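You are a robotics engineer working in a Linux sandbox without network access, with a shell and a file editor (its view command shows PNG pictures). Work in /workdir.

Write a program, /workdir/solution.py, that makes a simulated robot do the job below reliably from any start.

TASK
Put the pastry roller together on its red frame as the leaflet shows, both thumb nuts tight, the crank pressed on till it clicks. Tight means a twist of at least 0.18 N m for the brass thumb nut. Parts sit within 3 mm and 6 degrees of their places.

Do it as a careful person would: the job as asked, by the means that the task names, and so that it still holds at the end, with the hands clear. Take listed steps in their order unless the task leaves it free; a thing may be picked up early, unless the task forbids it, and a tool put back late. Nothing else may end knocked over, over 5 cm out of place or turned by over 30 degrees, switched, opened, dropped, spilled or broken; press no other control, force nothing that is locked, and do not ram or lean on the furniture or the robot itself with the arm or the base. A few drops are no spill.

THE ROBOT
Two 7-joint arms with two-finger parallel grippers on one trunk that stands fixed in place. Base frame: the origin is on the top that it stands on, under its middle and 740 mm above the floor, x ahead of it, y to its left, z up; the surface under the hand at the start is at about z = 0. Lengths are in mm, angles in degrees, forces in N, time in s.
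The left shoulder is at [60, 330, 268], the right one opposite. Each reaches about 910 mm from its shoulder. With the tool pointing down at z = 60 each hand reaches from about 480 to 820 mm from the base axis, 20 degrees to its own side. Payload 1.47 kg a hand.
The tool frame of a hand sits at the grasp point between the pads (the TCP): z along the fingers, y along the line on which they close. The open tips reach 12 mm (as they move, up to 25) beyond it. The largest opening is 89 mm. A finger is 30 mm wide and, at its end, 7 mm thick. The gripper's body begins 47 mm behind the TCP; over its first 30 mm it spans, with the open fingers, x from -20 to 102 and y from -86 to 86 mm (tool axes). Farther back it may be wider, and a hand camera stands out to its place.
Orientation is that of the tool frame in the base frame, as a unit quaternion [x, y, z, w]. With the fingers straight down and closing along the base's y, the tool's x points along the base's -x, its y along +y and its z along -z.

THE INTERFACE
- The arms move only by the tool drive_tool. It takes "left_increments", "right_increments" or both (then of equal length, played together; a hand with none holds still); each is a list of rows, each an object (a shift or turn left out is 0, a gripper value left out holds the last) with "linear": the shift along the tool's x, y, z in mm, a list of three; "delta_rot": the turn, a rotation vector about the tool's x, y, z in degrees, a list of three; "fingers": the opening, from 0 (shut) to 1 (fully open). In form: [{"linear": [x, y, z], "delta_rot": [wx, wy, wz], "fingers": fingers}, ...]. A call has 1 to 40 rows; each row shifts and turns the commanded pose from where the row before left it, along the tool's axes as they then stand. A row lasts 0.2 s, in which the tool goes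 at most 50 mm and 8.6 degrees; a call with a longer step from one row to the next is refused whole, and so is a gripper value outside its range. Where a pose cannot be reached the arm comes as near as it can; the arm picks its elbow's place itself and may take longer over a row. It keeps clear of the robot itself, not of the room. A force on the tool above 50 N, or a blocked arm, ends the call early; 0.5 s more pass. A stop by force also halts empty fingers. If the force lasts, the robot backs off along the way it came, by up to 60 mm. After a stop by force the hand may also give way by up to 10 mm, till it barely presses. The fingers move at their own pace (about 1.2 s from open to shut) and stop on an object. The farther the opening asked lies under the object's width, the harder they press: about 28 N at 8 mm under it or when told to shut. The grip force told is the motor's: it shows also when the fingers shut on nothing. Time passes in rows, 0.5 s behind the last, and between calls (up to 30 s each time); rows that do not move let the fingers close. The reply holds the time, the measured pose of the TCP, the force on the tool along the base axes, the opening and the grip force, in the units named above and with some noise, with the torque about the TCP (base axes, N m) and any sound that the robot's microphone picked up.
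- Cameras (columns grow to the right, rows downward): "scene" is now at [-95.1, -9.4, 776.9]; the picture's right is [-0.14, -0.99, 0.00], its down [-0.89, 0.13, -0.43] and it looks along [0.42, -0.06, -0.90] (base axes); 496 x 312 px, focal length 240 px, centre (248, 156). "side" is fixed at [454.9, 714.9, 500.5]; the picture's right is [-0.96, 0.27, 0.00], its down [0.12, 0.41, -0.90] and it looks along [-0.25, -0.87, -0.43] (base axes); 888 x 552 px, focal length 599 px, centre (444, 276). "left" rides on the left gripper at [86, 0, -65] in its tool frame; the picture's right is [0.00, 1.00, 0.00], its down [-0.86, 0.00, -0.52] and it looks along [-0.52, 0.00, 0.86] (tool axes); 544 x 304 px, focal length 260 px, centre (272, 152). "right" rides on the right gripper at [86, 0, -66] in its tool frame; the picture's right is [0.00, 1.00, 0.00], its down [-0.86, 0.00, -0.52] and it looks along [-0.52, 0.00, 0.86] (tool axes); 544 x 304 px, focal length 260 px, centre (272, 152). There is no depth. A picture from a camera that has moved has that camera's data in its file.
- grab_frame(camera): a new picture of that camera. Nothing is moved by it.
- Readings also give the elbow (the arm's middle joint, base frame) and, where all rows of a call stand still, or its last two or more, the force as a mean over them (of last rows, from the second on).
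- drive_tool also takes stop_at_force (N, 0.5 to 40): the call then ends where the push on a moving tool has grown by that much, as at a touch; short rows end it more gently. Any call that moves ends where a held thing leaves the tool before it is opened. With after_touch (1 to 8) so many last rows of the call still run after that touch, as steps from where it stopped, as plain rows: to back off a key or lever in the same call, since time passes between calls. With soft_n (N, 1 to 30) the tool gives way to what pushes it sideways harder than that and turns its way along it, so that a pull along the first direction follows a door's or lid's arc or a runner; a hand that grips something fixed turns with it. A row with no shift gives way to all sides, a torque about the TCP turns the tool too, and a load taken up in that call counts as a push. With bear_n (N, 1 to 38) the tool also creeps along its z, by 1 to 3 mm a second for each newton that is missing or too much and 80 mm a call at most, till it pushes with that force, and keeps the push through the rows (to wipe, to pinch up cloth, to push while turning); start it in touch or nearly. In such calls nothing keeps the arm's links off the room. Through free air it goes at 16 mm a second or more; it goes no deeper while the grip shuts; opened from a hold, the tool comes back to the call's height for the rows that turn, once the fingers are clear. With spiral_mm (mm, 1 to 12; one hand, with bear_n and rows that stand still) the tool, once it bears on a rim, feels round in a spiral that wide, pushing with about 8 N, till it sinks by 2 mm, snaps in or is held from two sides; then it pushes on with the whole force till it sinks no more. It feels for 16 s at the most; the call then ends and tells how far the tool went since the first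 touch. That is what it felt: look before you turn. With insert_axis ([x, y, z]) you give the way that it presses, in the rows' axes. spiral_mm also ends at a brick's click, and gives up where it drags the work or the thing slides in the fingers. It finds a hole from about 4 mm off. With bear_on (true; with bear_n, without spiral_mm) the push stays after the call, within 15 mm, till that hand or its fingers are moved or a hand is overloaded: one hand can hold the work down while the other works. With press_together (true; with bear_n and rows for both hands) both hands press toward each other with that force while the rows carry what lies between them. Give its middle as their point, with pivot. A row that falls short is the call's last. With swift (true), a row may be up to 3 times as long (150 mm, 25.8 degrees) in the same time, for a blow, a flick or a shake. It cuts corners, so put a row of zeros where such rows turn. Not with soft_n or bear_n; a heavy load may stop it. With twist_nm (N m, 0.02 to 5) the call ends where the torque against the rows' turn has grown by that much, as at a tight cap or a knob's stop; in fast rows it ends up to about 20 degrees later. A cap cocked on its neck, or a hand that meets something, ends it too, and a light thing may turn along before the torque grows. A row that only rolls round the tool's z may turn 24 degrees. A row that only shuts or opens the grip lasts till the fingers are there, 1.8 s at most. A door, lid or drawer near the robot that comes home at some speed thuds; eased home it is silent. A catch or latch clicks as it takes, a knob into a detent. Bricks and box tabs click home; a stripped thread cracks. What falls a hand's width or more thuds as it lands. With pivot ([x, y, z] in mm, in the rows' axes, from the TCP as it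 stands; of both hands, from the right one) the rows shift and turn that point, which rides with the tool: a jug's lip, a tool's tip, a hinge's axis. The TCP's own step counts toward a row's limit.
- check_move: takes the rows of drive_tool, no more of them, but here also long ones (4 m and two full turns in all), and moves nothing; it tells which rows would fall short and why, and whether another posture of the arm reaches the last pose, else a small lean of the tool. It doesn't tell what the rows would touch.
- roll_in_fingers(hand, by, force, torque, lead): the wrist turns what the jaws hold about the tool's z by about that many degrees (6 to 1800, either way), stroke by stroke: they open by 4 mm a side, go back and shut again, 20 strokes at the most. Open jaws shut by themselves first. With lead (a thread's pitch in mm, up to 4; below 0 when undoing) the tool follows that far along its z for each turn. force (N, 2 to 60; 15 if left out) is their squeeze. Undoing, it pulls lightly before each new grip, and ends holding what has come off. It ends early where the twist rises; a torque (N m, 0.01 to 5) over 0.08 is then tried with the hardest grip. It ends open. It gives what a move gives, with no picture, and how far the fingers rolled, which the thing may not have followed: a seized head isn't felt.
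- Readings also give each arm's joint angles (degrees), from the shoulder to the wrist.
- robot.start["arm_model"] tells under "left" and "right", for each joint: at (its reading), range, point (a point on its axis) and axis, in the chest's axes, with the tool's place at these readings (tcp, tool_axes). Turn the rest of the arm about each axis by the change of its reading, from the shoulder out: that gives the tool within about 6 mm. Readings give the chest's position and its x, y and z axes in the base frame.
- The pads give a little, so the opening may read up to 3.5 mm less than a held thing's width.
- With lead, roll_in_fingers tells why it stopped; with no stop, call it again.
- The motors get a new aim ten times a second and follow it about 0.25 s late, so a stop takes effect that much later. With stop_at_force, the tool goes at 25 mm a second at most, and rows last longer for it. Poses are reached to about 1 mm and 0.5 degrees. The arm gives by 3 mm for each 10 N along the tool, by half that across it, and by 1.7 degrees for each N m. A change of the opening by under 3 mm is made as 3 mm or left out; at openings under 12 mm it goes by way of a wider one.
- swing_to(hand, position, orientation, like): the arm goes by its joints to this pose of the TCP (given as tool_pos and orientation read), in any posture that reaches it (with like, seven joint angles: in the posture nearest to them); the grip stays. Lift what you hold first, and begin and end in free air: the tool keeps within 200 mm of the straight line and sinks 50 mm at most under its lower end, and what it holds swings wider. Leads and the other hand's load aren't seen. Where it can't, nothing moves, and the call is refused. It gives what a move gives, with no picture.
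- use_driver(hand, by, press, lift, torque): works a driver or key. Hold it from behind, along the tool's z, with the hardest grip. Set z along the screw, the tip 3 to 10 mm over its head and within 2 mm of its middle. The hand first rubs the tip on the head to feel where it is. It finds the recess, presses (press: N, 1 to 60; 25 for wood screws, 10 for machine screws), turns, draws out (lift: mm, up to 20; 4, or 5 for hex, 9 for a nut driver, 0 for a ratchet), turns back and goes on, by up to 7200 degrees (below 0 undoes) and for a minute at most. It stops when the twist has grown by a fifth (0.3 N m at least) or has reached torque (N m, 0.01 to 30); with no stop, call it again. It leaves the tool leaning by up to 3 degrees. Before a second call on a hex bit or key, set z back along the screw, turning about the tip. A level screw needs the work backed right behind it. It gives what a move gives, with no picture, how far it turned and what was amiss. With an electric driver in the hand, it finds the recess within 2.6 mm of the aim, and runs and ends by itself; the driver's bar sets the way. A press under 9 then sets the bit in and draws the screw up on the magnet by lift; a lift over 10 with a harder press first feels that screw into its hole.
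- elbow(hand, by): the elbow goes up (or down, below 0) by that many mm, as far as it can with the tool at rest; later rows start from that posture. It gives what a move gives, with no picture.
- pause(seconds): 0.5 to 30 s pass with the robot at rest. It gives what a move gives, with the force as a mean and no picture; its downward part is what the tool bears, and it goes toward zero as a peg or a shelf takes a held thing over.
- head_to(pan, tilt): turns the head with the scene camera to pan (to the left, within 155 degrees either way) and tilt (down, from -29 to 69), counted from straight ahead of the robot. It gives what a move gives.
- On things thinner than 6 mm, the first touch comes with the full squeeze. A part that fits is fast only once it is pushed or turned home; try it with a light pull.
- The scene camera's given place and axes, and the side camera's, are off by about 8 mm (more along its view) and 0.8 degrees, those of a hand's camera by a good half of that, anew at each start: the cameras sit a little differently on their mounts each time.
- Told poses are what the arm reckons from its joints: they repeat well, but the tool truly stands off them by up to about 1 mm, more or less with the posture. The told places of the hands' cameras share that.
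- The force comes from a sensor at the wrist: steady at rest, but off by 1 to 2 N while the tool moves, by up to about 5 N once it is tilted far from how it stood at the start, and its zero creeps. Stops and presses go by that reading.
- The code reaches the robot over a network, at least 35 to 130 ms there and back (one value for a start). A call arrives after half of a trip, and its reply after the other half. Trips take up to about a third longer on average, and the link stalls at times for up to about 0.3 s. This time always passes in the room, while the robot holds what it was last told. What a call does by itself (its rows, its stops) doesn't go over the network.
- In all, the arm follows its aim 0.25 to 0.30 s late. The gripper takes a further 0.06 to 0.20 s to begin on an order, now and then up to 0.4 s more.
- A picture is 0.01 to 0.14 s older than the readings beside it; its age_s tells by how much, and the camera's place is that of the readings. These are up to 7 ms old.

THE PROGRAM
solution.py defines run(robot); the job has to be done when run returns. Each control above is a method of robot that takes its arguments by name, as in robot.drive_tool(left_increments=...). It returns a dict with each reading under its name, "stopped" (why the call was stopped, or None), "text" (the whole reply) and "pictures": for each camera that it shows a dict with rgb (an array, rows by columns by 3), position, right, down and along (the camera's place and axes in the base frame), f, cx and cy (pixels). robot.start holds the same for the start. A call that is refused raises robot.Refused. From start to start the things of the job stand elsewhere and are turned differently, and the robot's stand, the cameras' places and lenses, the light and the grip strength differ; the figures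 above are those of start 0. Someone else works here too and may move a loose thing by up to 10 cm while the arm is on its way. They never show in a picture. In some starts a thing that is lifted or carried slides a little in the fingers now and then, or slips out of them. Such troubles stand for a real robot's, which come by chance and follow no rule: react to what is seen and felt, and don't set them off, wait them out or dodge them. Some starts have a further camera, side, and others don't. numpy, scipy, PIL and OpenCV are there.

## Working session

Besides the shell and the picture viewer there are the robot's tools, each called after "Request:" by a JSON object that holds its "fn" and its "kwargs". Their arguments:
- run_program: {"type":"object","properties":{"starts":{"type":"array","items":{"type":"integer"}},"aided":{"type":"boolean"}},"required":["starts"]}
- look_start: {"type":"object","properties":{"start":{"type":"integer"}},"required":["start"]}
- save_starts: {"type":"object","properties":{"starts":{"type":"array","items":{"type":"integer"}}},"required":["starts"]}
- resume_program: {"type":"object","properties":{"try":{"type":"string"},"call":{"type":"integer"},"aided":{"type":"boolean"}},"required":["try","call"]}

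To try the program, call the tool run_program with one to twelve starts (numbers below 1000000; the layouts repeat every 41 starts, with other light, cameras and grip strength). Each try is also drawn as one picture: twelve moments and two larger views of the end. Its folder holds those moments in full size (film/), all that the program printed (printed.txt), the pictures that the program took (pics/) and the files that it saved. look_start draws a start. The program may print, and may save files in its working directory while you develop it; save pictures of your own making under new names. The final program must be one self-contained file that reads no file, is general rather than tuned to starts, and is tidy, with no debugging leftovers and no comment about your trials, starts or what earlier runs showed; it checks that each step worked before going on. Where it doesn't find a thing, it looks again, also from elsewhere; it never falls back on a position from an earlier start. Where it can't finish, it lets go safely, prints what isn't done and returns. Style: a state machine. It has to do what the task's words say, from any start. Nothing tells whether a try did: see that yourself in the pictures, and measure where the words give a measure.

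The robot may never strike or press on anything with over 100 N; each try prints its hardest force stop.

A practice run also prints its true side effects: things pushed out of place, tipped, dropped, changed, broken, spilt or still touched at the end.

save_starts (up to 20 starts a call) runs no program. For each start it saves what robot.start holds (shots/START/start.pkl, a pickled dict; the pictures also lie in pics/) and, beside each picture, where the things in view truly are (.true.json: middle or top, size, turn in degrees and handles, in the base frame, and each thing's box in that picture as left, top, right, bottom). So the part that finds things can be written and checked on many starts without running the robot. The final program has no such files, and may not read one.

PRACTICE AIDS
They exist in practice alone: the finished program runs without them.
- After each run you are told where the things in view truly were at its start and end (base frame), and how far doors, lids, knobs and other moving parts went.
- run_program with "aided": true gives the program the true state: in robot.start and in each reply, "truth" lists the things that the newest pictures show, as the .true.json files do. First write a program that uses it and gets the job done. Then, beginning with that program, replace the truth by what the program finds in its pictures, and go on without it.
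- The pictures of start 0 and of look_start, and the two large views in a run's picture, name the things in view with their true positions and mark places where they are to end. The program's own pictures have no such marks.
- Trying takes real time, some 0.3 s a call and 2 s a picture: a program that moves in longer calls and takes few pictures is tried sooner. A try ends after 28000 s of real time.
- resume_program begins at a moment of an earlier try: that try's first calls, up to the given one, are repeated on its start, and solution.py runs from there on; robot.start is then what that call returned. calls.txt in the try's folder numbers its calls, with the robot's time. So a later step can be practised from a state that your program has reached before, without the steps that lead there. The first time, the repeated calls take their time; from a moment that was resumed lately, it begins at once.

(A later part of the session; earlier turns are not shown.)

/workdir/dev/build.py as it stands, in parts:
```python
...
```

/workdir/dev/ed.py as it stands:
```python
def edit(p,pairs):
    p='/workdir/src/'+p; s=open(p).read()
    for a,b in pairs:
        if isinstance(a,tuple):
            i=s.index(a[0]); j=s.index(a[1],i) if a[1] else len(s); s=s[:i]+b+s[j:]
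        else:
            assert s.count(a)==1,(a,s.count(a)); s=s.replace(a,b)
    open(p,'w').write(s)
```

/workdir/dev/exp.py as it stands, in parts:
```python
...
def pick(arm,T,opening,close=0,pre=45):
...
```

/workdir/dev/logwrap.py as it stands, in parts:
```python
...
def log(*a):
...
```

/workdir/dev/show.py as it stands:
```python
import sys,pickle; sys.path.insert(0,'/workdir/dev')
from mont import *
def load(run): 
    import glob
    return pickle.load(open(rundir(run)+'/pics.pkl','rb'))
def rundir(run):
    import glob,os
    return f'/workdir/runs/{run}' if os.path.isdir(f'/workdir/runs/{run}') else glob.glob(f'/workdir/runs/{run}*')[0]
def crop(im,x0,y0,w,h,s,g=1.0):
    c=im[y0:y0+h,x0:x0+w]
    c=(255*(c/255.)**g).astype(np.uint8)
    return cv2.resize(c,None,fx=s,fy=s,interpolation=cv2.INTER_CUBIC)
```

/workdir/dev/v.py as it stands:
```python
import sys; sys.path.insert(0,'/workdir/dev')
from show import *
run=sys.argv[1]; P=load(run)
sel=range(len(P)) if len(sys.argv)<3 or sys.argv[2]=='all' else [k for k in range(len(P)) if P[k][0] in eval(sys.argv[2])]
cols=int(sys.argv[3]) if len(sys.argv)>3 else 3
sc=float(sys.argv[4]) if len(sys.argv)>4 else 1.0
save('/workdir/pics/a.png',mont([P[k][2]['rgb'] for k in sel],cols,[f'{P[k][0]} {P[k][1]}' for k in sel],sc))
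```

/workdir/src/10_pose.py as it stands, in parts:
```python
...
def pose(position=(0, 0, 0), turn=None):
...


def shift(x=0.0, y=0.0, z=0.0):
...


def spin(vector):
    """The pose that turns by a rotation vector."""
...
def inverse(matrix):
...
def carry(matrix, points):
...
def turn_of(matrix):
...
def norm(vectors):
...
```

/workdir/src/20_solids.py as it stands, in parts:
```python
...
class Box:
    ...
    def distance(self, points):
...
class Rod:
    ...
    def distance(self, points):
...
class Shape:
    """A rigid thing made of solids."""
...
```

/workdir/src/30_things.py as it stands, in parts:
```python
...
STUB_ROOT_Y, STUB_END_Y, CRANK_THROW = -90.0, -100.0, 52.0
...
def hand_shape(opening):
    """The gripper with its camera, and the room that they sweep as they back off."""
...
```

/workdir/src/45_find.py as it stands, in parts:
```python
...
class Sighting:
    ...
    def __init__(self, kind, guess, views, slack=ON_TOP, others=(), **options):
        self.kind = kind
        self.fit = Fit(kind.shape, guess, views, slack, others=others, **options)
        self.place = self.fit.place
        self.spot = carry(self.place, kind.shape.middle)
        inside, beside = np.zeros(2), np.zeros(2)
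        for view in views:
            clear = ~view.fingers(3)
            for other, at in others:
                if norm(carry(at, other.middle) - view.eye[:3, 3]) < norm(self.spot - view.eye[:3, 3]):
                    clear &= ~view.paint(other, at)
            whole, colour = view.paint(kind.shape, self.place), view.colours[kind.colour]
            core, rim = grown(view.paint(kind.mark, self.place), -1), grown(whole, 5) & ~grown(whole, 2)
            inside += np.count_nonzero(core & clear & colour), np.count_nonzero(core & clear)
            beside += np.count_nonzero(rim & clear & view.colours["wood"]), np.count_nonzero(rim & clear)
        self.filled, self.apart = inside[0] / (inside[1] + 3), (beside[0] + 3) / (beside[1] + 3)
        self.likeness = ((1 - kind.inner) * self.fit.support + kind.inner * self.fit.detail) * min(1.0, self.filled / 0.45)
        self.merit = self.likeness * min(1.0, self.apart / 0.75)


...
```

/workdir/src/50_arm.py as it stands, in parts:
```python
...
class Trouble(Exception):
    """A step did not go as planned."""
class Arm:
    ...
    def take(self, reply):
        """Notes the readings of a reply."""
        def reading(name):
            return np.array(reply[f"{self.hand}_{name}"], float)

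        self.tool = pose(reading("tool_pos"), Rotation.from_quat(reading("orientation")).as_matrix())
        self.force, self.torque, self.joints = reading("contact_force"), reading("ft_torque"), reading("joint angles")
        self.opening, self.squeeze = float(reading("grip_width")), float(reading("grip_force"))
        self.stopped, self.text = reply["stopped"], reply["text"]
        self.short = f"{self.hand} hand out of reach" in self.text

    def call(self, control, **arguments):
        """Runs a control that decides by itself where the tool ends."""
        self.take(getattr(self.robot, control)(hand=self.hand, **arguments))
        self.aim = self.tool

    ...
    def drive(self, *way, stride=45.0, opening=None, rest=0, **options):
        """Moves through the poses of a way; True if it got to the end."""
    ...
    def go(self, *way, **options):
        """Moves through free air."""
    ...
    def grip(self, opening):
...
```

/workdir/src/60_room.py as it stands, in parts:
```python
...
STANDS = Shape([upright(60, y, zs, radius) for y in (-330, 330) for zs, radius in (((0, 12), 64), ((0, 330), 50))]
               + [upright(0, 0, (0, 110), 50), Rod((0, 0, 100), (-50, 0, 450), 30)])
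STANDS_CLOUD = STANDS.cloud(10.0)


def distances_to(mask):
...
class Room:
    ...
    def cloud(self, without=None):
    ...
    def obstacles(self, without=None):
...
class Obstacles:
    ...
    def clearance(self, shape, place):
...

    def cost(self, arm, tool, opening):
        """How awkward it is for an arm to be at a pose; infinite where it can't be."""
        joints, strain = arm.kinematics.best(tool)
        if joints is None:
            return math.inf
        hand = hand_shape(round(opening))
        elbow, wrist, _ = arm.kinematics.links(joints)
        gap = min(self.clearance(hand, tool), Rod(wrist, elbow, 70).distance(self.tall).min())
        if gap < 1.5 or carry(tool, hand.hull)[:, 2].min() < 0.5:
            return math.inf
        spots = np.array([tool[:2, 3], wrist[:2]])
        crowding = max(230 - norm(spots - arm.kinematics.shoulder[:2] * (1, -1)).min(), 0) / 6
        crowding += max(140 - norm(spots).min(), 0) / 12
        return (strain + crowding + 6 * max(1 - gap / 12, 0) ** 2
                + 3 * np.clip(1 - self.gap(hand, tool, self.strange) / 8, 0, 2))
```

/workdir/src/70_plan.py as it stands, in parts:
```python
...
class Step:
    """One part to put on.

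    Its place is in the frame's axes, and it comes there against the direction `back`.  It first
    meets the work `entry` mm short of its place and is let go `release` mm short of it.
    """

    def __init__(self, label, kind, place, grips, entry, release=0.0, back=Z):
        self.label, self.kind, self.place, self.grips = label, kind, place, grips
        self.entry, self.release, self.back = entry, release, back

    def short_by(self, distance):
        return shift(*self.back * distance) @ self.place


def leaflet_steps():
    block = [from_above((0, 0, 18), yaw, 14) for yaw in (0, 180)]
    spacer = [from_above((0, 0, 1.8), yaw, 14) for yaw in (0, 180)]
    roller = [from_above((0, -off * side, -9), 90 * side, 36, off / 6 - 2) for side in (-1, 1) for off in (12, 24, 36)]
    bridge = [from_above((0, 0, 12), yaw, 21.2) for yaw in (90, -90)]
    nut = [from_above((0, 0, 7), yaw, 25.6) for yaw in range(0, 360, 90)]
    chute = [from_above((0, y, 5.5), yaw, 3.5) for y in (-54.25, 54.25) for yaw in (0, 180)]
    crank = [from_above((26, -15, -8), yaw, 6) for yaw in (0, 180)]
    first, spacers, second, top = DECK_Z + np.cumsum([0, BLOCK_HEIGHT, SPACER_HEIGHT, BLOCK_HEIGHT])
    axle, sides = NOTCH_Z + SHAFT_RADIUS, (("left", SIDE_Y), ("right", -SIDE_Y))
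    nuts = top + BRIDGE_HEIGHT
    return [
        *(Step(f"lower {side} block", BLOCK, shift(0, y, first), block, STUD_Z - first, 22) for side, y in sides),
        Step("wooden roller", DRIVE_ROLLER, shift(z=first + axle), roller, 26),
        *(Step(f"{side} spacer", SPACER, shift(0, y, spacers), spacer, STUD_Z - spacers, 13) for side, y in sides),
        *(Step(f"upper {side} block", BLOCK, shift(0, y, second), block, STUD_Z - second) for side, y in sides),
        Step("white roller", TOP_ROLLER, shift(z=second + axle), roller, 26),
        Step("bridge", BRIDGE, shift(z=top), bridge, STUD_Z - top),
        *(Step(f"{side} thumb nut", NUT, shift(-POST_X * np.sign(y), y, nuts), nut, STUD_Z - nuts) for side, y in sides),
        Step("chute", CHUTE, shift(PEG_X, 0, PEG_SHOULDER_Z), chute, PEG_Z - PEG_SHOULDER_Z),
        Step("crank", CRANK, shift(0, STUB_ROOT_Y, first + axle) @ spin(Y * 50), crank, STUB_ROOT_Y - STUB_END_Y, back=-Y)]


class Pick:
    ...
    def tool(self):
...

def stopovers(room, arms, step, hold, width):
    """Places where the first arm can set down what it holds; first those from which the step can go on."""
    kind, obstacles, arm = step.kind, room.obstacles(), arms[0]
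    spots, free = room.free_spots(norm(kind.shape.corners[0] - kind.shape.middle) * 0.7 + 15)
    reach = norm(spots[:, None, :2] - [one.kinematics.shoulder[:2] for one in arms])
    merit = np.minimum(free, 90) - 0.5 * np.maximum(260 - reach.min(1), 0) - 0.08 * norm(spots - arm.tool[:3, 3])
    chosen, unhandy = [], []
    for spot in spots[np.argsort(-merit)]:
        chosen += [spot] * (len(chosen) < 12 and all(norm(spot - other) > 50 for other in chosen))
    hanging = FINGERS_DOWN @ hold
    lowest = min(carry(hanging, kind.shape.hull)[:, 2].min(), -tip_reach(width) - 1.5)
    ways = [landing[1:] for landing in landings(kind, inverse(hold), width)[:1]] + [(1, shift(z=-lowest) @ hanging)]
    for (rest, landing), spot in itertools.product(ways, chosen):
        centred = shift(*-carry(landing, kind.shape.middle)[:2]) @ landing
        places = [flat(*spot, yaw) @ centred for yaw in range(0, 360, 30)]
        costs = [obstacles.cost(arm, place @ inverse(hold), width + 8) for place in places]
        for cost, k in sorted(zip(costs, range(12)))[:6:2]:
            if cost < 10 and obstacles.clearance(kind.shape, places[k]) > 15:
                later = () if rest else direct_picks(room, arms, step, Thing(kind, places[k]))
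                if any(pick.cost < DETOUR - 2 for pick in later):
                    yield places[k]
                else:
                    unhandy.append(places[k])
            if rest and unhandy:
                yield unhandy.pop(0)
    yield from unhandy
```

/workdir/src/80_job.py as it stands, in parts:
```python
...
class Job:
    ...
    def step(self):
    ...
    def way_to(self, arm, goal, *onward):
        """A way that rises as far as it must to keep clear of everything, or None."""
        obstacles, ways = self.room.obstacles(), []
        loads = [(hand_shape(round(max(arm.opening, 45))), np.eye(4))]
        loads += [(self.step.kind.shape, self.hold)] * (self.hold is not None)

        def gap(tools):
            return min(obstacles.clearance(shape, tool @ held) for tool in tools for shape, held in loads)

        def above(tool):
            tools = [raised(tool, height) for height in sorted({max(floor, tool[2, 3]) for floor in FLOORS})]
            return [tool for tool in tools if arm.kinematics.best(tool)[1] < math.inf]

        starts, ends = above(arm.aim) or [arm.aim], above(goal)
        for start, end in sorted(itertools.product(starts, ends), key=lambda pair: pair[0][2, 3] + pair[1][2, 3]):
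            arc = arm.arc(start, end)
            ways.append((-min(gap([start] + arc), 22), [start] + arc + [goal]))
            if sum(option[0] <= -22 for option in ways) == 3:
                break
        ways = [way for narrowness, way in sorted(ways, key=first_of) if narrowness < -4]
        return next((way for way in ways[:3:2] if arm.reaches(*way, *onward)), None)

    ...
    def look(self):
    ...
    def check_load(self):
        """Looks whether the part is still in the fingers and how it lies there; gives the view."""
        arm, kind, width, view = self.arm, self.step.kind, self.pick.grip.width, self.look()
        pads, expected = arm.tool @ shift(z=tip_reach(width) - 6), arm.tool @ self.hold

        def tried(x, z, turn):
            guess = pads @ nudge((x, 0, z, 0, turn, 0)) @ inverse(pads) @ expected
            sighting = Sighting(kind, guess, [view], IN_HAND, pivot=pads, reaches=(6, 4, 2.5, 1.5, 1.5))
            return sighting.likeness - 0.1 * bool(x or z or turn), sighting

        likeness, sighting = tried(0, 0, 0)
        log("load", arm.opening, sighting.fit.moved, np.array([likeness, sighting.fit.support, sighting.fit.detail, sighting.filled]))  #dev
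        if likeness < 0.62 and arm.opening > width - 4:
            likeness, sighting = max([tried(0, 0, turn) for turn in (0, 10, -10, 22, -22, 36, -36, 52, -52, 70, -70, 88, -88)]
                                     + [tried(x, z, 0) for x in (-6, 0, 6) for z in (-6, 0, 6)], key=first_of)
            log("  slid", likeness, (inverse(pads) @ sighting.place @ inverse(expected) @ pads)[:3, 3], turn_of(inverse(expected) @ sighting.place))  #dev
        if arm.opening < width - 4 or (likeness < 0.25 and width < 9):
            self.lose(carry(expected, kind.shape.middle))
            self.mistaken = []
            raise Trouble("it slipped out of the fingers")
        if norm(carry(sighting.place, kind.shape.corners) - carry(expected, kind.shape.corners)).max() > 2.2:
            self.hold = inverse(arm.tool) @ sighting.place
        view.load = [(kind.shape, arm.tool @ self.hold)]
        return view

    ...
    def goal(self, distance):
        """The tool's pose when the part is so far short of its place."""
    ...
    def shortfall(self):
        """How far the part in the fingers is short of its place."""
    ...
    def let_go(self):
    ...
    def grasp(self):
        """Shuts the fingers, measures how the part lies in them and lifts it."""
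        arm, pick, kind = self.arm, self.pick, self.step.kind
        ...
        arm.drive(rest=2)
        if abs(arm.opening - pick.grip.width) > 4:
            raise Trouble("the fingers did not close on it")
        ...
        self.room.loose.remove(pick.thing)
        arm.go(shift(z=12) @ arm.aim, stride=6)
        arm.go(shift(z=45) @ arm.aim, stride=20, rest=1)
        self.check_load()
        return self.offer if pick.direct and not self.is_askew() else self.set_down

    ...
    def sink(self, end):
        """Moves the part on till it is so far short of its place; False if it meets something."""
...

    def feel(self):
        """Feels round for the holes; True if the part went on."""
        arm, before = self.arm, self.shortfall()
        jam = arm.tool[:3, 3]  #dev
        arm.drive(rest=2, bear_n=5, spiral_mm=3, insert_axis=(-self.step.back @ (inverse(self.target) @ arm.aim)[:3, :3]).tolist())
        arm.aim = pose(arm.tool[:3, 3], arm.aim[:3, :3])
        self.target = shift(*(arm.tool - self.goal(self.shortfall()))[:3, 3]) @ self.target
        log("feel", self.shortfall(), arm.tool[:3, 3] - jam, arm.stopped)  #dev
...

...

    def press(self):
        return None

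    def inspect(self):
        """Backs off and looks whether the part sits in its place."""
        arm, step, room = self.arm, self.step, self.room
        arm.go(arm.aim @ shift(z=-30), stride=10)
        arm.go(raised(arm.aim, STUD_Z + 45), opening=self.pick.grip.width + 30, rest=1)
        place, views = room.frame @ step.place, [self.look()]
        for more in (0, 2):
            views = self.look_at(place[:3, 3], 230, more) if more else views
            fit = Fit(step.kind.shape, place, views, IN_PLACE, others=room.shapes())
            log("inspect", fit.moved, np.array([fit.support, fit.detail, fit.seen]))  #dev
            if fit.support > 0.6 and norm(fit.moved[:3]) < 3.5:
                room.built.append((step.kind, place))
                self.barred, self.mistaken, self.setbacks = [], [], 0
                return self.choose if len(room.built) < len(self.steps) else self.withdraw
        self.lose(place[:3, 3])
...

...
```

```bash
cd /workdir; grep -v "changed by as much\|approached as far" $(ls -d runs/* | tail -1)/out.txt | cut -c1-200
```

```text
[448] t=910 == choose (chute)
  [448] try chute False right 15.84 [ 160.05 -286.43    9.  ] [-0.61 -0.03 -0.79] 21.5
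  [449] travel right [ 224.82 -228.43  118.46] 225
[450] t=918 == approach (chute)
  [451] confirm chute [ 159.97 -286.73    8.57] [-0.08 -0.3  -0.43  0.   -0.   -0.19] [0.96 0.96 0.93 1.   0.88 0.91]
  [453] confirm chute [ 160.07 -286.64    8.97] [ 0.1   0.08 -0.03  0.   -0.   -0.01] [0.91 0.93 0.81 1.   0.84 0.9 ]
  [455] at grasp [-0.45 -0.82 -0.01] [0.3 0.4 1.9]
[455] t=924 == grasp (chute)
  [458] gripped 4.0 [0.3 0.4 2. ] [ 0.47 -0.04  0.01 -0.   -0.    0.03] [0.91 0.74 0.69]
  [461] load 6.7 [ 1.49  0.   -0.26 -0.    2.18 -0.  ] [0.25 0.27 0.17 0.82]
  [461]   slid 0.25 [ 1.49  0.   -0.26] [-0.   -2.18 -0.  ]
chute: it slipped out of the fingers
[461] t=929 == recover (chute)
[463] t=934 == choose (chute)
[463] t=934 == find (chute)
  [464] travel right [ 234.13 -262.54  217.33] 140
  [467] travel right [ 213.67 -241.6   220.09] 217
  [470] sighting chute [ 158.3  -271.58    8.4 ] 2.01 0.9
  [470] sighting chute [ 30.61 -19.93  27.01] 36.53 0.29
[470] t=942 == choose (chute)
  [470] try chute False right 15.76 [ 158.3  -271.58    9.  ] [-0.62 -0.02 -0.79] 21.5
  [471] travel right [ 224.3  -214.98  118.46] 220
[473] t=949 == approach (chute)
  [474] confirm chute [ 157.62 -271.63    8.52] [-0.69 -0.05 -0.48  0.   -0.    0.2 ] [0.93 0.93 0.93 1.   0.89 0.9 ]
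  [476] confirm chute [ 157.73 -271.63    8.73] [ 0.12 -0.   -0.27 -0.   -0.   -0.16] [0.92 0.93 0.91 1.   0.85 0.88]
  [478] at grasp [-0.22 -0.61  0.32] [0.4 0.2 2.1]
[478] t=954 == grasp (chute)
  [481] gripped 4.0 [0.3 0.2 2. ] [ 0.27 -0.08 -0.02 -0.   -0.    0.04] [0.81 0.93 0.68]
  [484] load 7.1 [ 0.13  0.    1.74  0.    1.28 -0.  ] [0.21 0.23 0.12 0.81]
  [484]   slid 0.21 [0.13 0.   1.74] [-0.   -1.28 -0.  ]
chute: it slipped out of the fingers
[484] t=959 == recover (chute)
[486] t=964 == choose (chute)
[486] t=964 == find (chute)
  [487] travel right [ 207.81 -219.58  219.47] 180
  [491] travel right [ 208.44 -260.79  225.05] 219
  [496] sighting chute [ 155.57 -249.61    8.54] 1.21 0.93
  [496] sighting chute [484.82 -80.77  27.  ] 13.01 0.74
  [496] sighting chute [497.95 -74.32   9.01] 2.17 0.42
[496] t=978 == choose (chute)
  [496] try chute True left 13.77 [ 155.57 -249.61    9.  ] [ 0. -0. -1.] 21.5
  [497] travel right [ 300. -700.  330.] 225
  [500] check: left hand would fall short: row 21, 22, 23 (row 21: the arm would meet the other arm; short by 53.0 mm and 9.0 degrees; another posture of the arm reaches the last pose)
  [501] check: left hand would fall short: row 21, 22, 23 (row 21: the arm would meet the other arm; short by 34.0 mm and 6.0 degrees; another posture of the arm reaches the last pose)
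  [501] travel left [ 154.42 -195.37  135.22] None
  [501] try chute True left 13.77 [ 155.57 -249.61    9.  ] [ 0. -0. -1.] 21.5
  [502] check: left hand would fall short: row 22, 23 (row 22: the arm would meet the other arm; short by 89.0 mm and 0.0 degrees; another posture of the arm reaches the last pose)
  [503] check: left hand would fall short: row 22, 23 (row 22: the arm would meet the other arm; short by 103.0 mm and 0.0 degrees; another posture of the arm reaches the last pose)
  [503] travel left [ 154.42 -195.37  135.22] None
  [503] try chute False right 15.56 [ 155.57 -249.61    9.  ] [ 0.01 -0.62 -0.79] 72.0
  [504] travel right [ 154.17 -183.54  110.56] 334
[506] t=994 == approach (chute)
  [507] confirm chute [ 155.69 -250.04    8.67] [ 0.13 -0.43 -0.33  0.   -0.    0.06] [0.95 0.97 0.87 1.   0.76 0.99]
  [509] confirm chute [ 155.94 -250.35    8.5 ] [ 0.25 -0.32 -0.5  -0.   -0.    0.07] [0.93 0.95 0.88 1.   0.63 0.99]
  [511] at grasp [ 0.13  0.31 -0.83] [ 1.1 -1.   0.4]
[511] t=999 == grasp (chute)
  [514] gripped 54.0 [ 0.9 -1.4  1.2] [-0.03 -1.4  -0.09 -0.   -0.    0.02] [0.9  0.45 0.93]
  [517] load 54.0 [-0.41 -0.    0.81 -0.    0.08 -0.  ] [0.03 0.05 0.07 0.27]
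  [517]   slid 0.13 [2.28 0.   0.53] [39.35 -0.01  0.05]
[517] t=1005 == set_down (chute)
  [518] travel right [ 329.06 -255.17  132.57] 130
  [522] load 54.0 [ 0.74 -0.    0.02  0.   12.61 -0.  ] [0.01 0.83 0.   0.01]
  [522]   slid 0.01 [ 0.74 -0.    0.02] [12.61 -0.    0.02]
[522] t=1013 == set_down (chute)
  [523] travel right [ 328.6  -254.91  129.91] 133
  [525] load 54.0 [-0.9   0.    0.03 -0.    2.41  0.  ] [0.02 0.95 0.   0.01]
  [525]   slid 0.02 [-0.9   0.    0.03] [ 2.41 -0.    0.  ]
  [526] set down [ 0.3   0.61 13.39] [ 0.8 -0.2  1.1]
[529] t=1022 == choose (chute)
  [529] try chute False right 12.36 [ 320.   -250.     56.07] [-0.97  0.26 -0.01] 21.5
  [529] travel right [ 443.65 -287.26  111.27] None
  [529] try chute False right 12.42 [ 320.   -250.     56.07] [-0.97  0.26 -0.01] 21.5
  [529] travel right [ 442.17 -289.5   111.27] None
  [529] try chute False right 13.49 [ 320.   -250.     56.07] [-0.87  0.5  -0.01] 21.5
  [529] travel right [ 429.19 -317.5   111.28] None
  [529] try chute False right 13.49 [ 320.   -250.     56.07] [-0.87  0.5  -0.01] 21.5
  [529] travel right [ 429.19 -317.5   111.28] None
  [529] try chute False right 14.36 [ 320.   -250.     56.07] [-0.68  0.39 -0.62] 72.0
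  [530] travel right [ 407.58 -300.45  122.9 ] 180
[533] t=1036 == approach (chute)
  [534] confirm chute [ 316.17 -245.68   56.28] [-3.83  4.32  0.2  -0.    0.   -3.53] [0.11 0.16 0.27 1.   0.48 0.45]
[535] t=1037 == choose (chute)
[535] t=1037 == find (chute)
  [536] travel right [ 320.  -265.7  216. ] 340
  [540] travel right [ 335.7 -250.   216. ] 216
  [543] sighting chute [ 260.8  -214.55    8.72] 59.45 0.94
[543] t=1047 == choose (chute)
  [543] try chute True right 1.6 [ 260.8  -214.55    9.  ] [ 0. -0. -1.] 21.5
  [544] travel right [ 307.52 -242.12  135.22] 216
[545] t=1052 == approach (chute)
  [546] confirm chute [ 260.4  -214.76    8.47] [-0.4  -0.2  -0.53  0.   -0.    0.12] [0.74 0.68 0.95 1.   0.98 1.  ]
  [548] confirm chute [ 260.27 -214.88    8.12] [-0.13 -0.12 -0.88  0.   -0.   -0.02] [0.85 0.83 0.95 0.98 0.98 1.  ]
  [550] at grasp [0.5  0.71 0.62] [ 0.9 -0.4  0.3]
[550] t=1057 == grasp (chute)
  [553] gripped 4.0 [ 0.8 -0.4  0.3] [ 0.23 -0.48 -0.15  0.   -0.   -0.11] [0.83 0.82 0.76]
  [556] load 4.0 [-0.22 -0.    0.24 -0.    0.34  0.  ] [0.84 0.89 0.62 0.97]
[556] t=1063 == offer (chute)
  [557] travel right [233.61  -6.02 173.65] 225
  [560] load 4.0 [-0.14 -0.    0.37 -0.    0.5   0.  ] [0.89 0.92 0.76 1.  ]
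  [562] load 4.0 [-0.21 -0.    0.41 -0.    0.13  0.  ] [0.89 0.92 0.78 1.  ]
  [562] target [-0.51 -0.17  0.01  0.   -0.   -0.21] [0.81 0.15]
  [563] aim [ 0.91 -0.61 -0.76] [ 0.04 -0.24  0.06]
  [564] aim [ 0.81 -0.31 -0.36] [ 0.04 -0.24  0.06]
[564] t=1074 == lower (chute)
  [565] sink 0.3 [0.71 0.29] [ 0.6 -1.1  3.2] [0.04 0.16 0.  ] True
  [566] sink 0.31 [0.81 0.49] [ 0.2 -2.   5.3] [-0.02  0.18  0.  ] True
[568] t=1080 == inspect (chute)
  [571] inspect [-0.78  0.47  0.71  0.74 -1.43  0.62] [0.85 0.85 1.  ]
[571] t=1083 == choose (crank)
  [571] try crank True right 0.52 [ 369.97 -378.87    9.61] [-0.  0. -1.] 24
  [572] travel right [ 366.55 -366.32  131.44] 280
[575] t=1091 == approach (crank)
  [576] confirm crank [ 370.2  -379.31    9.5 ] [ 0.23 -0.44 -0.11  0.    0.   -0.25] [0.85 0.86 0.79 1.   1.   1.  ]
  [578] confirm crank [ 370.09 -379.29    9.43] [-0.11  0.02 -0.18  0.   -0.   -0.  ] [0.84 0.87 0.74 0.96 0.99 1.  ]
  [580] at grasp [ 0.45  0.51 -0.86] [ 0.8 -0.2  0.3]
[580] t=1097 == grasp (crank)
  [583] gripped 6.1 [ 0.9 -0.1  0.3] [-0.66 -0.42  0.02 -0.   -0.   -0.1 ] [0.83 0.36 0.48]
  [586] load 6.1 [ 0.25 -0.   -0.18 -0.    0.2  -0.  ] [0.77 0.86 0.39 0.99]
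[586] t=1102 == offer (crank)
  [587] travel right [ 320.22 -219.57   70.7 ] 130
  [589] load 6.1 [ 0.2  -0.   -0.26  0.   -0.2  -0.  ] [0.78 0.86 0.5  0.94]
  [591] load 6.1 [ 0.19 -0.   -0.27  0.   -0.21 -0.  ] [0.8  0.88 0.49 0.93]
  [591] target [-0.25  1.58  0.1   0.   -0.   -0.  ] [0.74 0.31]
  [592] aim [-0.03  0.09 -0.31] [-0.06 -0.03  0.1 ]
  [593] aim [ 0.36 -0.11 -0.51] [-0.06 -0.03  0.1 ]
[593] t=1110 == press (crank)
Not done: crank
clock 1110.3 real 507 cpu 18
```

```bash
cd /workdir; python3 dev/v.py 024_start0 "(458,461,514,517,522,525,556,571,591)" 3 1.0; python3 - <<'E'
exec(open('/workdir/dev/lab.py').read())
for n,h,p,rd in load('024_start0'):
    if n in (458,461,481,484,514,517,522,525,553,556,560,571):
        print(n,rd[h+'_tool_pos'],rd[h+'_contact_force'],rd[h+'_ft_torque'],rd[h+'_grip_width'],rd[h+'_grip_force'],[ {k:v for k,v in t.items() if k not in('name','size')} for t in rd['truth'] if 'chute' in t['name']])
E
```

```text
458 [160.1, -231.5, 36.0] [0.3, 0.4, 2.0] [-0.06, -0.15, 0.02] 4.0 25.6 [{'centre': [161.0, -286.0, 9.0], 'yaw': -87.0, 'tilt': 0, 'foot_top_z': [0.0, 18.0]}]
461 [159.3, -232.2, 91.3] [0.3, -1.8, -2.4] [0.2, -0.19, 0.07] 6.7 27.3 [{'centre': [159.0, -281.0, 45.0], 'yaw': -88.0, 'tilt': 21, 'foot_top_z': [17.0, 73.0]}]
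481 [158.7, -216.6, 35.6] [0.3, 0.2, 2.0] [-0.04, -0.16, 0.01] 4.0 25.4 [{'centre': [159.0, -271.0, 9.0], 'yaw': -88.0, 'tilt': 0, 'foot_top_z': [0.0, 18.0]}]
484 [158.3, -217.0, 91.8] [0.5, -1.0, -2.0] [0.25, -0.25, 0.08] 7.1 28.1 [{'centre': [157.0, -266.0, 45.0], 'yaw': -89.0, 'tilt': 21, 'foot_top_z': [17.0, 74.0]}]
514 [156.2, -248.1, 28.1] [0.9, -1.4, 1.2] [0.23, 0.11, -0.08] 54.0 27.0 [{'centre': [156.0, -250.0, 9.0], 'yaw': -89.0, 'tilt': 0, 'foot_top_z': [0.0, 18.0]}]
517 [155.2, -249.7, 82.8] [0.3, -2.8, -5.7] [0.46, 0.03, -0.09] 54.0 28.0 [{'centre': [156.0, -255.0, 61.0], 'yaw': -88.0, 'tilt': 40, 'foot_top_z': [19.0, 104.0]}]
522 [328.2, -254.1, 133.3] [0.9, -0.3, 0.3] [0.03, 0.13, -0.01] 54.0 27.2 [{'centre': [320.0, -249.0, 111.0], 'yaw': 136.0, 'tilt': 92, 'foot_top_z': [55.0, 168.0]}]
525 [328.8, -254.8, 129.9] [0.4, -0.4, 0.5] [0.05, 0.05, 0.0] 54.0 27.5 [{'centre': [320.0, -250.0, 108.0], 'yaw': 142.0, 'tilt': 92, 'foot_top_z': [52.0, 164.0]}]
553 [307.9, -242.3, 29.5] [0.8, -0.4, 0.3] [0.05, 0.13, -0.01] 4.0 25.9 [{'centre': [261.0, -215.0, 9.0], 'yaw': -30.0, 'tilt': 0, 'foot_top_z': [0.0, 18.0]}]
556 [307.4, -242.3, 86.7] [0.9, -0.3, -0.2] [0.03, 0.12, 0.0] 4.0 25.3 [{'centre': [261.0, -215.0, 66.0], 'yaw': -30.0, 'tilt': 0, 'foot_top_z': [57.0, 75.0]}]
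560 [233.7, -6.8, 173.1] [0.8, -0.4, 0.1] [0.07, 0.11, -0.01] 4.0 25.2 [{'centre': [234.0, -61.0, 152.0], 'yaw': 90.0, 'tilt': 0, 'foot_top_z': [143.0, 162.0]}]
571 [233.3, -6.6, 206.7] [1.0, 0.1, 0.3] [-0.02, 0.15, -0.01] 34.0 0.1 [{'centre': [234.0, -59.0, 102.0], 'yaw': 90.0, 'tilt': 0, 'foot_top_z': [93.0, 111.0]}]
```

View /workdir/pics/a.png

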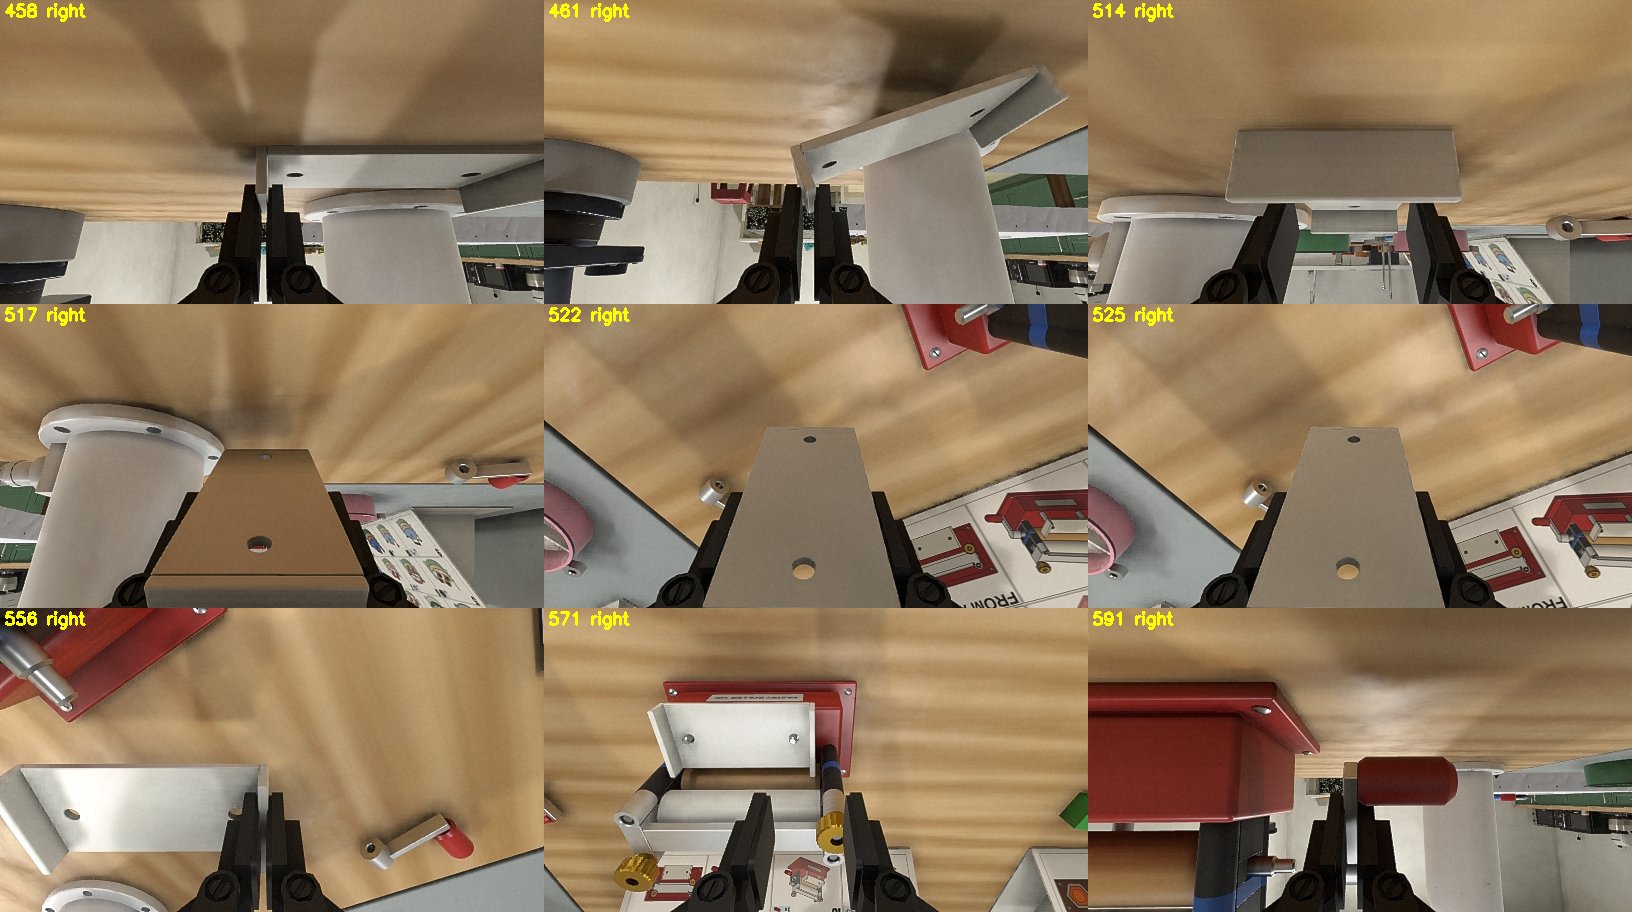

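```bash
cd /workdir; python3 - <<'E'
import pickle,glob,collections
for r in sorted(glob.glob('/workdir/runs/02*/log.pkl')):
    c=collections.Counter()
    for n,name,kw,rd,t in pickle.load(open(r,'rb')):
        for h in ('left','right'):
            w=rd.get(h+'_grip_width')
            if w is not None and w<9: c[(h[0],w,round(rd[h+'_grip_force']/10))]+=1
    print(r[14:25],c.most_common(8))
E
cat > dev/x.py <<'E'
def EXPERIMENT(job,name):
    arm=job.arm
    def tr():
        t=[(x['name'][:6],x['centre'],x['yaw'],x['tilt']) for x in (SPY.grab_frame(camera=arm.hand).get('truth') or []) if 'crank' in x['name'] or 'wooden' in x['name']]
        print('   truth',t)
    def rep(s): log(s,job.shortfall(),arm.force,arm.torque,arm.opening,turn_of(arm.tool@inverse(job.goal(0))),arm.stopped); tr()
    job.sink(-1.5); rep('sink')
    axis=(-job.step.back @ (inverse(job.target) @ arm.aim)[:3, :3]).tolist()
    for f in (10,16,22,28):
        arm.drive(rest=10,bear_n=f,insert_axis=axis); rep(f)
        if 'click' in arm.text: break
    job.let_go(); tr()
    arm.go(arm.aim@shift(z=-50),stride=10); tr()
    SPY.pause(seconds=5); tr()
E
python3 dev/build.py dev /workdir/runs/024_start0/cp/0593_press.pkl dev/x.py
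```

```text
020_start0/ [(('l', 0.0, 2), 245), (('r', 0.0, 2), 23)]
020_start2/ [(('l', 0.0, 2), 144), (('r', 0.0, 2), 23)]
020_start4/ [(('l', 0.0, 2), 62), (('r', 0.0, 2), 21)]
020_start5/ [(('l', 0.0, 2), 47), (('r', 0.0, 2), 22)]
021_start0/ [(('l', 0.0, 2), 5)]
022_start0/ [(('l', 0.0, 2), 46)]
023_start0/ [(('l', 0.0, 2), 18)]
024_start0/ [(('l', 0.0, 2), 90), (('r', 4.0, 3), 17), (('r', 0.0, 2), 15), (('r', 6.1, 3), 8), (('r', 6.7, 3), 1), (('r', 7.1, 3), 1)]
```

Request:
{"fn": "resume_program", "kwargs": {"try": "024_start0", "call": 593, "aided": true}}

```text
start 0: the program ran to its end; ended at 1134 s after 17 calls; force stops 0; side effects: none; picture: runs/025_start0/film.png
truly, at the start (base frame, mm): bearing block middle [266.0, 285.0, 15.0], turned 63.0 degrees; bearing block middle [434.0, 80.0, 15.0], turned -17.0 degrees; roller spacer middle [401.0, -126.0, 5.0], turned 155.0 degrees; bearing block middle [150.0, -175.0, 15.0], turned 127.0 degrees; bearing block middle [165.0, 166.0, 15.0], turned 44.0 degrees; roller spacer middle [146.0, -51.0, 5.0], turned -49.0 degrees; wooden drive roller middle [320.0, -207.0, 18.0], turned -79.0 degrees; white top roller middle [362.0, -294.0, 18.0], turned -82.0 degrees; roller bridge middle [314.0, 134.0, 12.0], turned -176.0 degrees; feed chute middle [161.0, -287.0, 9.0], turned -87.0 degrees; brass thumb nut middle [94.0, 30.0, 9.0], turned -5.0 degrees; brass thumb nut middle [394.0, 12.0, 9.0], turned 163.0 degrees; roller crank middle [371.0, -379.0, 10.0], turned 15.0 degrees; pastry roller leaflet middle [568.0, -67.0, 133.0], turned -90.0 degrees; pink tiffin tier middle [275.0, -560.0, 15.0], turned 0.0 degrees; blue tiffin lid middle [275.0, -688.0, 14.0], turned 0.0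 degrees
truly, at the end (base frame, mm): bearing block middle [290.0, -130.0, 70.0], turned -90.0 degrees; bearing block middle [290.0, 10.0, 70.0], turned -90.0 degrees; roller spacer middle [290.0, 10.0, 89.0], turned 90.0 degrees; bearing block middle [290.0, -130.0, 109.0], turned -90.0 degrees; bearing block middle [290.0, 10.0, 109.0], turned -90.0 degrees; roller spacer middle [290.0, -130.0, 89.0], turned -90.0 degrees; wooden drive roller middle [290.0, -68.0, 80.0], turned -180.0 degrees; white top roller middle [290.0, -60.0, 118.0], turned 0.0 degrees; roller bridge middle [290.0, -60.0, 136.0], turned -90.0 degrees; feed chute middle [234.0, -59.0, 102.0], turned 90.0 degrees; brass thumb nut middle [310.0, -130.0, 157.0], turned 42.0 degrees; brass thumb nut middle [270.0, 10.0, 157.0], turned 86.0 degrees; roller crank middle [290.0, -176.0, 54.0], turned 179.0 degrees; pastry roller leaflet middle [568.0, -67.0, 133.0], turned -90.0 degrees; stamp spring middle [340.0, 612.0, 11.0], turned -90.0 degrees; stamp spring middle [340.0, 540.0, 11.0], turned -90.0 degrees
   truth [('wooden', [290.0, -68.0, 80.0], -180.0, 90), ('roller', [290.0, -176.0, 54.0], 179.0, 90)]
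   truth [('wooden', [290.0, -68.0, 80.0], -180.0, 90), ('roller', [290.0, -176.0, 54.0], 179.0, 90)]
clock 1133.5 real 280 cpu 0
```

```bash
cd /workdir; grep -v "changed by as much\|approached as far" $(ls -d runs/* | tail -1)/out.txt | cut -c1-250
```

```text
  [594] sink 7.74 [0.26 0.03] [ 0.2 -0.1  2.8] [ 0.01 -0.21 -0.05] False
   truth [('wooden', [290.0, -68.0, 79.0], -180.0, 90), ('roller', [307.0, -184.0, 59.0], 0.0, 90)]
  [596] 10 0.23 [ 0.9 -9.8  3.7] [ 0.06 -0.12  0.18] 6.1 [-0.12  0.23  0.25] None
   truth [('wooden', [290.0, -68.0, 79.0], -180.0, 90), ('roller', [307.0, -177.0, 59.0], 0.0, 90)]
  [598] 16 0.01 [  0.3 -16.    4.8] [ 0.07 -0.11  0.33] 6.1 [-0.28  0.28  0.45] None
   truth [('wooden', [290.0, -67.0, 79.0], -180.0, 90), ('roller', [307.0, -177.0, 59.0], 1.0, 90)]
  [600] TEXT heard: snap
  [600] 22 -0.91 [ -0.6 -20.7   5.9] [ 0.06 -0.08  0.41] 6.1 [-0.43  0.38  0.65] None
   truth [('wooden', [290.0, -67.0, 79.0], -180.0, 90), ('roller', [307.0, -176.0, 59.0], 1.0, 90)]
  [602] 28 -1.16 [  0.1 -27.5   6.9] [ 0.05 -0.03  0.54] 6.3 [-0.59  0.48  0.6 ] None
   truth [('wooden', [290.0, -67.0, 80.0], -180.0, 90), ('roller', [307.0, -176.0, 59.0], 1.0, 90)]
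   truth [('wooden', [290.0, -68.0, 79.0], -180.0, 90), ('roller', [307.0, -176.0, 59.0], 0.0, 90)]
   truth [('wooden', [290.0, -68.0, 80.0], -180.0, 90), ('roller', [290.0, -176.0, 54.0], 179.0, 90)]
   truth [('wooden', [290.0, -68.0, 80.0], -180.0, 90), ('roller', [290.0, -176.0, 54.0], 179.0, 90)]
clock 1133.5 real 280 cpu 0
```

```bash
cd /workdir; python3 - <<'E'
exec(open('dev/ed.py').read())
edit('60_room.py',[
("STANDS_CLOUD = STANDS.cloud(10.0)\n","""STANDS_CLOUD = STANDS.cloud(10.0)
OVERHANGS = Shape([Box((-40, 160), (y - 100, y + 100), (30, 400)) for y in (-330, 330)])
"""),
("""    def cost(self, arm, tool, opening):""","""    def load_clearance(self, kind, place):
        \"\"\"A carried part also has to stay out of the room round the arms' stands.\"\"\"
        return min(self.clearance(kind.shape, place), OVERHANGS.distance(carry(place, kind.shape.hull)).min() + 10)

    def cost(self, arm, tool, opening):"""),
])
edit('70_plan.py',[
("obstacles.clearance(kind.shape, places[k]) > 15","obstacles.load_clearance(kind, shift(z=40) @ places[k]) > 15 < obstacles.clearance(kind.shape, places[k])"),
("""    meets the work `entry` mm short of its place and is let go `release` mm short of it.
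""","""    meets the work `entry` mm short of its place and is let go `release` mm short of it; then it
    may swing on about y.
"""),
("release=0.0, back=Z):","release=0.0, back=Z, swing=0.0):"),
("self.entry, self.release, self.back = entry, release, back\n","self.entry, self.release, self.back, self.seat = entry, release, back, place @ spin(Y * swing)\n"),
("crank, STUB_ROOT_Y - STUB_END_Y, back=-Y)]","crank, STUB_ROOT_Y - STUB_END_Y,\n             back=-Y, swing=40)]"),
("def stopovers(",'''def way_out(obstacles, kind, place, tool, width):
    """The level shift that takes a part on the top clear of the arms' stands, so that it can be lifted."""
    shifts = [length * spin(Z * yaw)[:3, 0] for length in range(0, 130, 10) for yaw in range(0, 360, 20)]
    hand, hull = hand_shape(round(width)), carry(shift(z=50) @ place, kind.shape.hull)
    shifts = [step for step in shifts if OVERHANGS.distance(hull + step).min() > 0 and (step @ tool[:3, 2] <= 0.3 * norm(step))]

    def badness(step):
        moves = [shift(*step * share + 7 * Z) for share in (0.5, 1)]
        gap = min(min(obstacles.clearance(kind.shape, move @ place), obstacles.clearance(hand, move @ tool)) for move in moves)
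        return norm(step) - 8 * min(gap, 8)

    return min(shifts[:40], key=badness) if shifts and norm(shifts[0]) else np.zeros(3)


def stopovers('''),
])
edit('45_find.py',[('''        self.likeness = ((1 - kind.inner) * self.fit.support + kind.inner * self.fit.detail) * min(1.0, self.filled / 0.45)
        self.merit = self.likeness * min(1.0, self.apart / 0.75)
''','''        edges, coloured = (1 - kind.inner) * self.fit.support + kind.inner * self.fit.detail, min(1.0, self.filled / 0.45)
        self.likeness = edges * (0.7 + 0.3 * coloured)
        self.merit = edges * coloured * min(1.0, self.apart / 0.75)
''')])
edit('80_job.py',[
(("        loads = [(hand_shape","        def above"),'''        hand = hand_shape(round(max(arm.opening, 45)))

        def gap(tools):
            loads = [obstacles.load_clearance(self.step.kind, tool @ self.hold) for tool in tools if self.hold is not None]
            return min(loads + [obstacles.clearance(hand, tool) for tool in tools])

'''),
("        if likeness < 0.62 and arm.opening > width - 4:","        if likeness < 0.62 and arm.holds(width):"),
("        if arm.opening < width - 4 or (likeness < 0.25 and width < 9):","        if not arm.holds(width):"),
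("        if abs(arm.opening - pick.grip.width) > 4:","        if not arm.holds(pick.grip.width) or arm.opening > pick.grip.width + 3:"),
("""        arm.go(shift(z=12) @ arm.aim, stride=6)
        arm.go(shift(z=45) @ arm.aim, stride=20, rest=1)
""","""        aside = way_out(self.room.obstacles(), kind, fit.place, arm.tool, pick.grip.width)
        log("aside", aside)  #dev
        arm.go(shift(z=7) @ arm.aim, shift(*aside + 7 * Z) @ arm.aim, stride=7)
        arm.go(shift(z=45) @ arm.aim, stride=20, rest=1)
"""),
("""        jam = arm.tool[:3, 3]  #dev
        arm.drive(rest=2, bear_n=5, spiral_mm=3, insert_axis=(-self.step.back @ (inverse(self.target) @ arm.aim)[:3, :3]).tolist())
        arm.aim = pose(arm.tool[:3, 3], arm.aim[:3, :3])
""","""        jam = arm.tool[:3, 3]  #dev
        self.push(force, spiral_mm=3)
"""),
("""    def feel(self):
""",'''    def push(self, force, **options):
        """Presses the part toward its place."""
        arm = self.arm
        axis = -self.step.back @ (inverse(self.target) @ arm.aim)[:3, :3]
        arm.drive(rest=8, bear_n=force, insert_axis=axis.tolist(), **options)
        arm.aim = pose(arm.tool[:3, 3], arm.aim[:3, :3])

    def feel(self, force=5):
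'''),
("""    def press(self):
        return None
""",'''    def press(self):
        """Slides the crank onto its stub and presses till it clicks."""
        arm = self.arm
        self.sink(2)
        self.push(10)
        log("pushed", self.shortfall(), arm.force)  #dev
        if self.shortfall() > 5 and not self.feel(10):
            raise Trouble("it does not go on")
        for force in (17, 23, 28, 33):
            if not arm.heard_click:
                self.push(force)
                log("pushed", self.shortfall(), arm.force, arm.opening)  #dev
        if not arm.heard_click:
            raise Trouble("it does not click")
        self.let_go()
        return self.inspect
'''),
("arm.go(arm.aim @ shift(z=-30), stride=10)","arm.go(arm.aim @ shift(z=-50), stride=12)"),
("place, views = room.frame @ step.place, [self.look()]","place, views = room.frame @ step.seat, [self.look()]"),
])
edit('50_arm.py',[
("""        self.short = f"{self.hand} hand out of reach" in self.text
""","""        self.short = f"{self.hand} hand out of reach" in self.text
        self.heard_click = any("snap" in line or "click" in line for line in self.text.splitlines() if "heard" in line)

    def holds(self, width):
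        return self.opening > width - min(4, width / 2)
"""),
])
E
python3 dev/build.py dev
```

```text
(no output)
```

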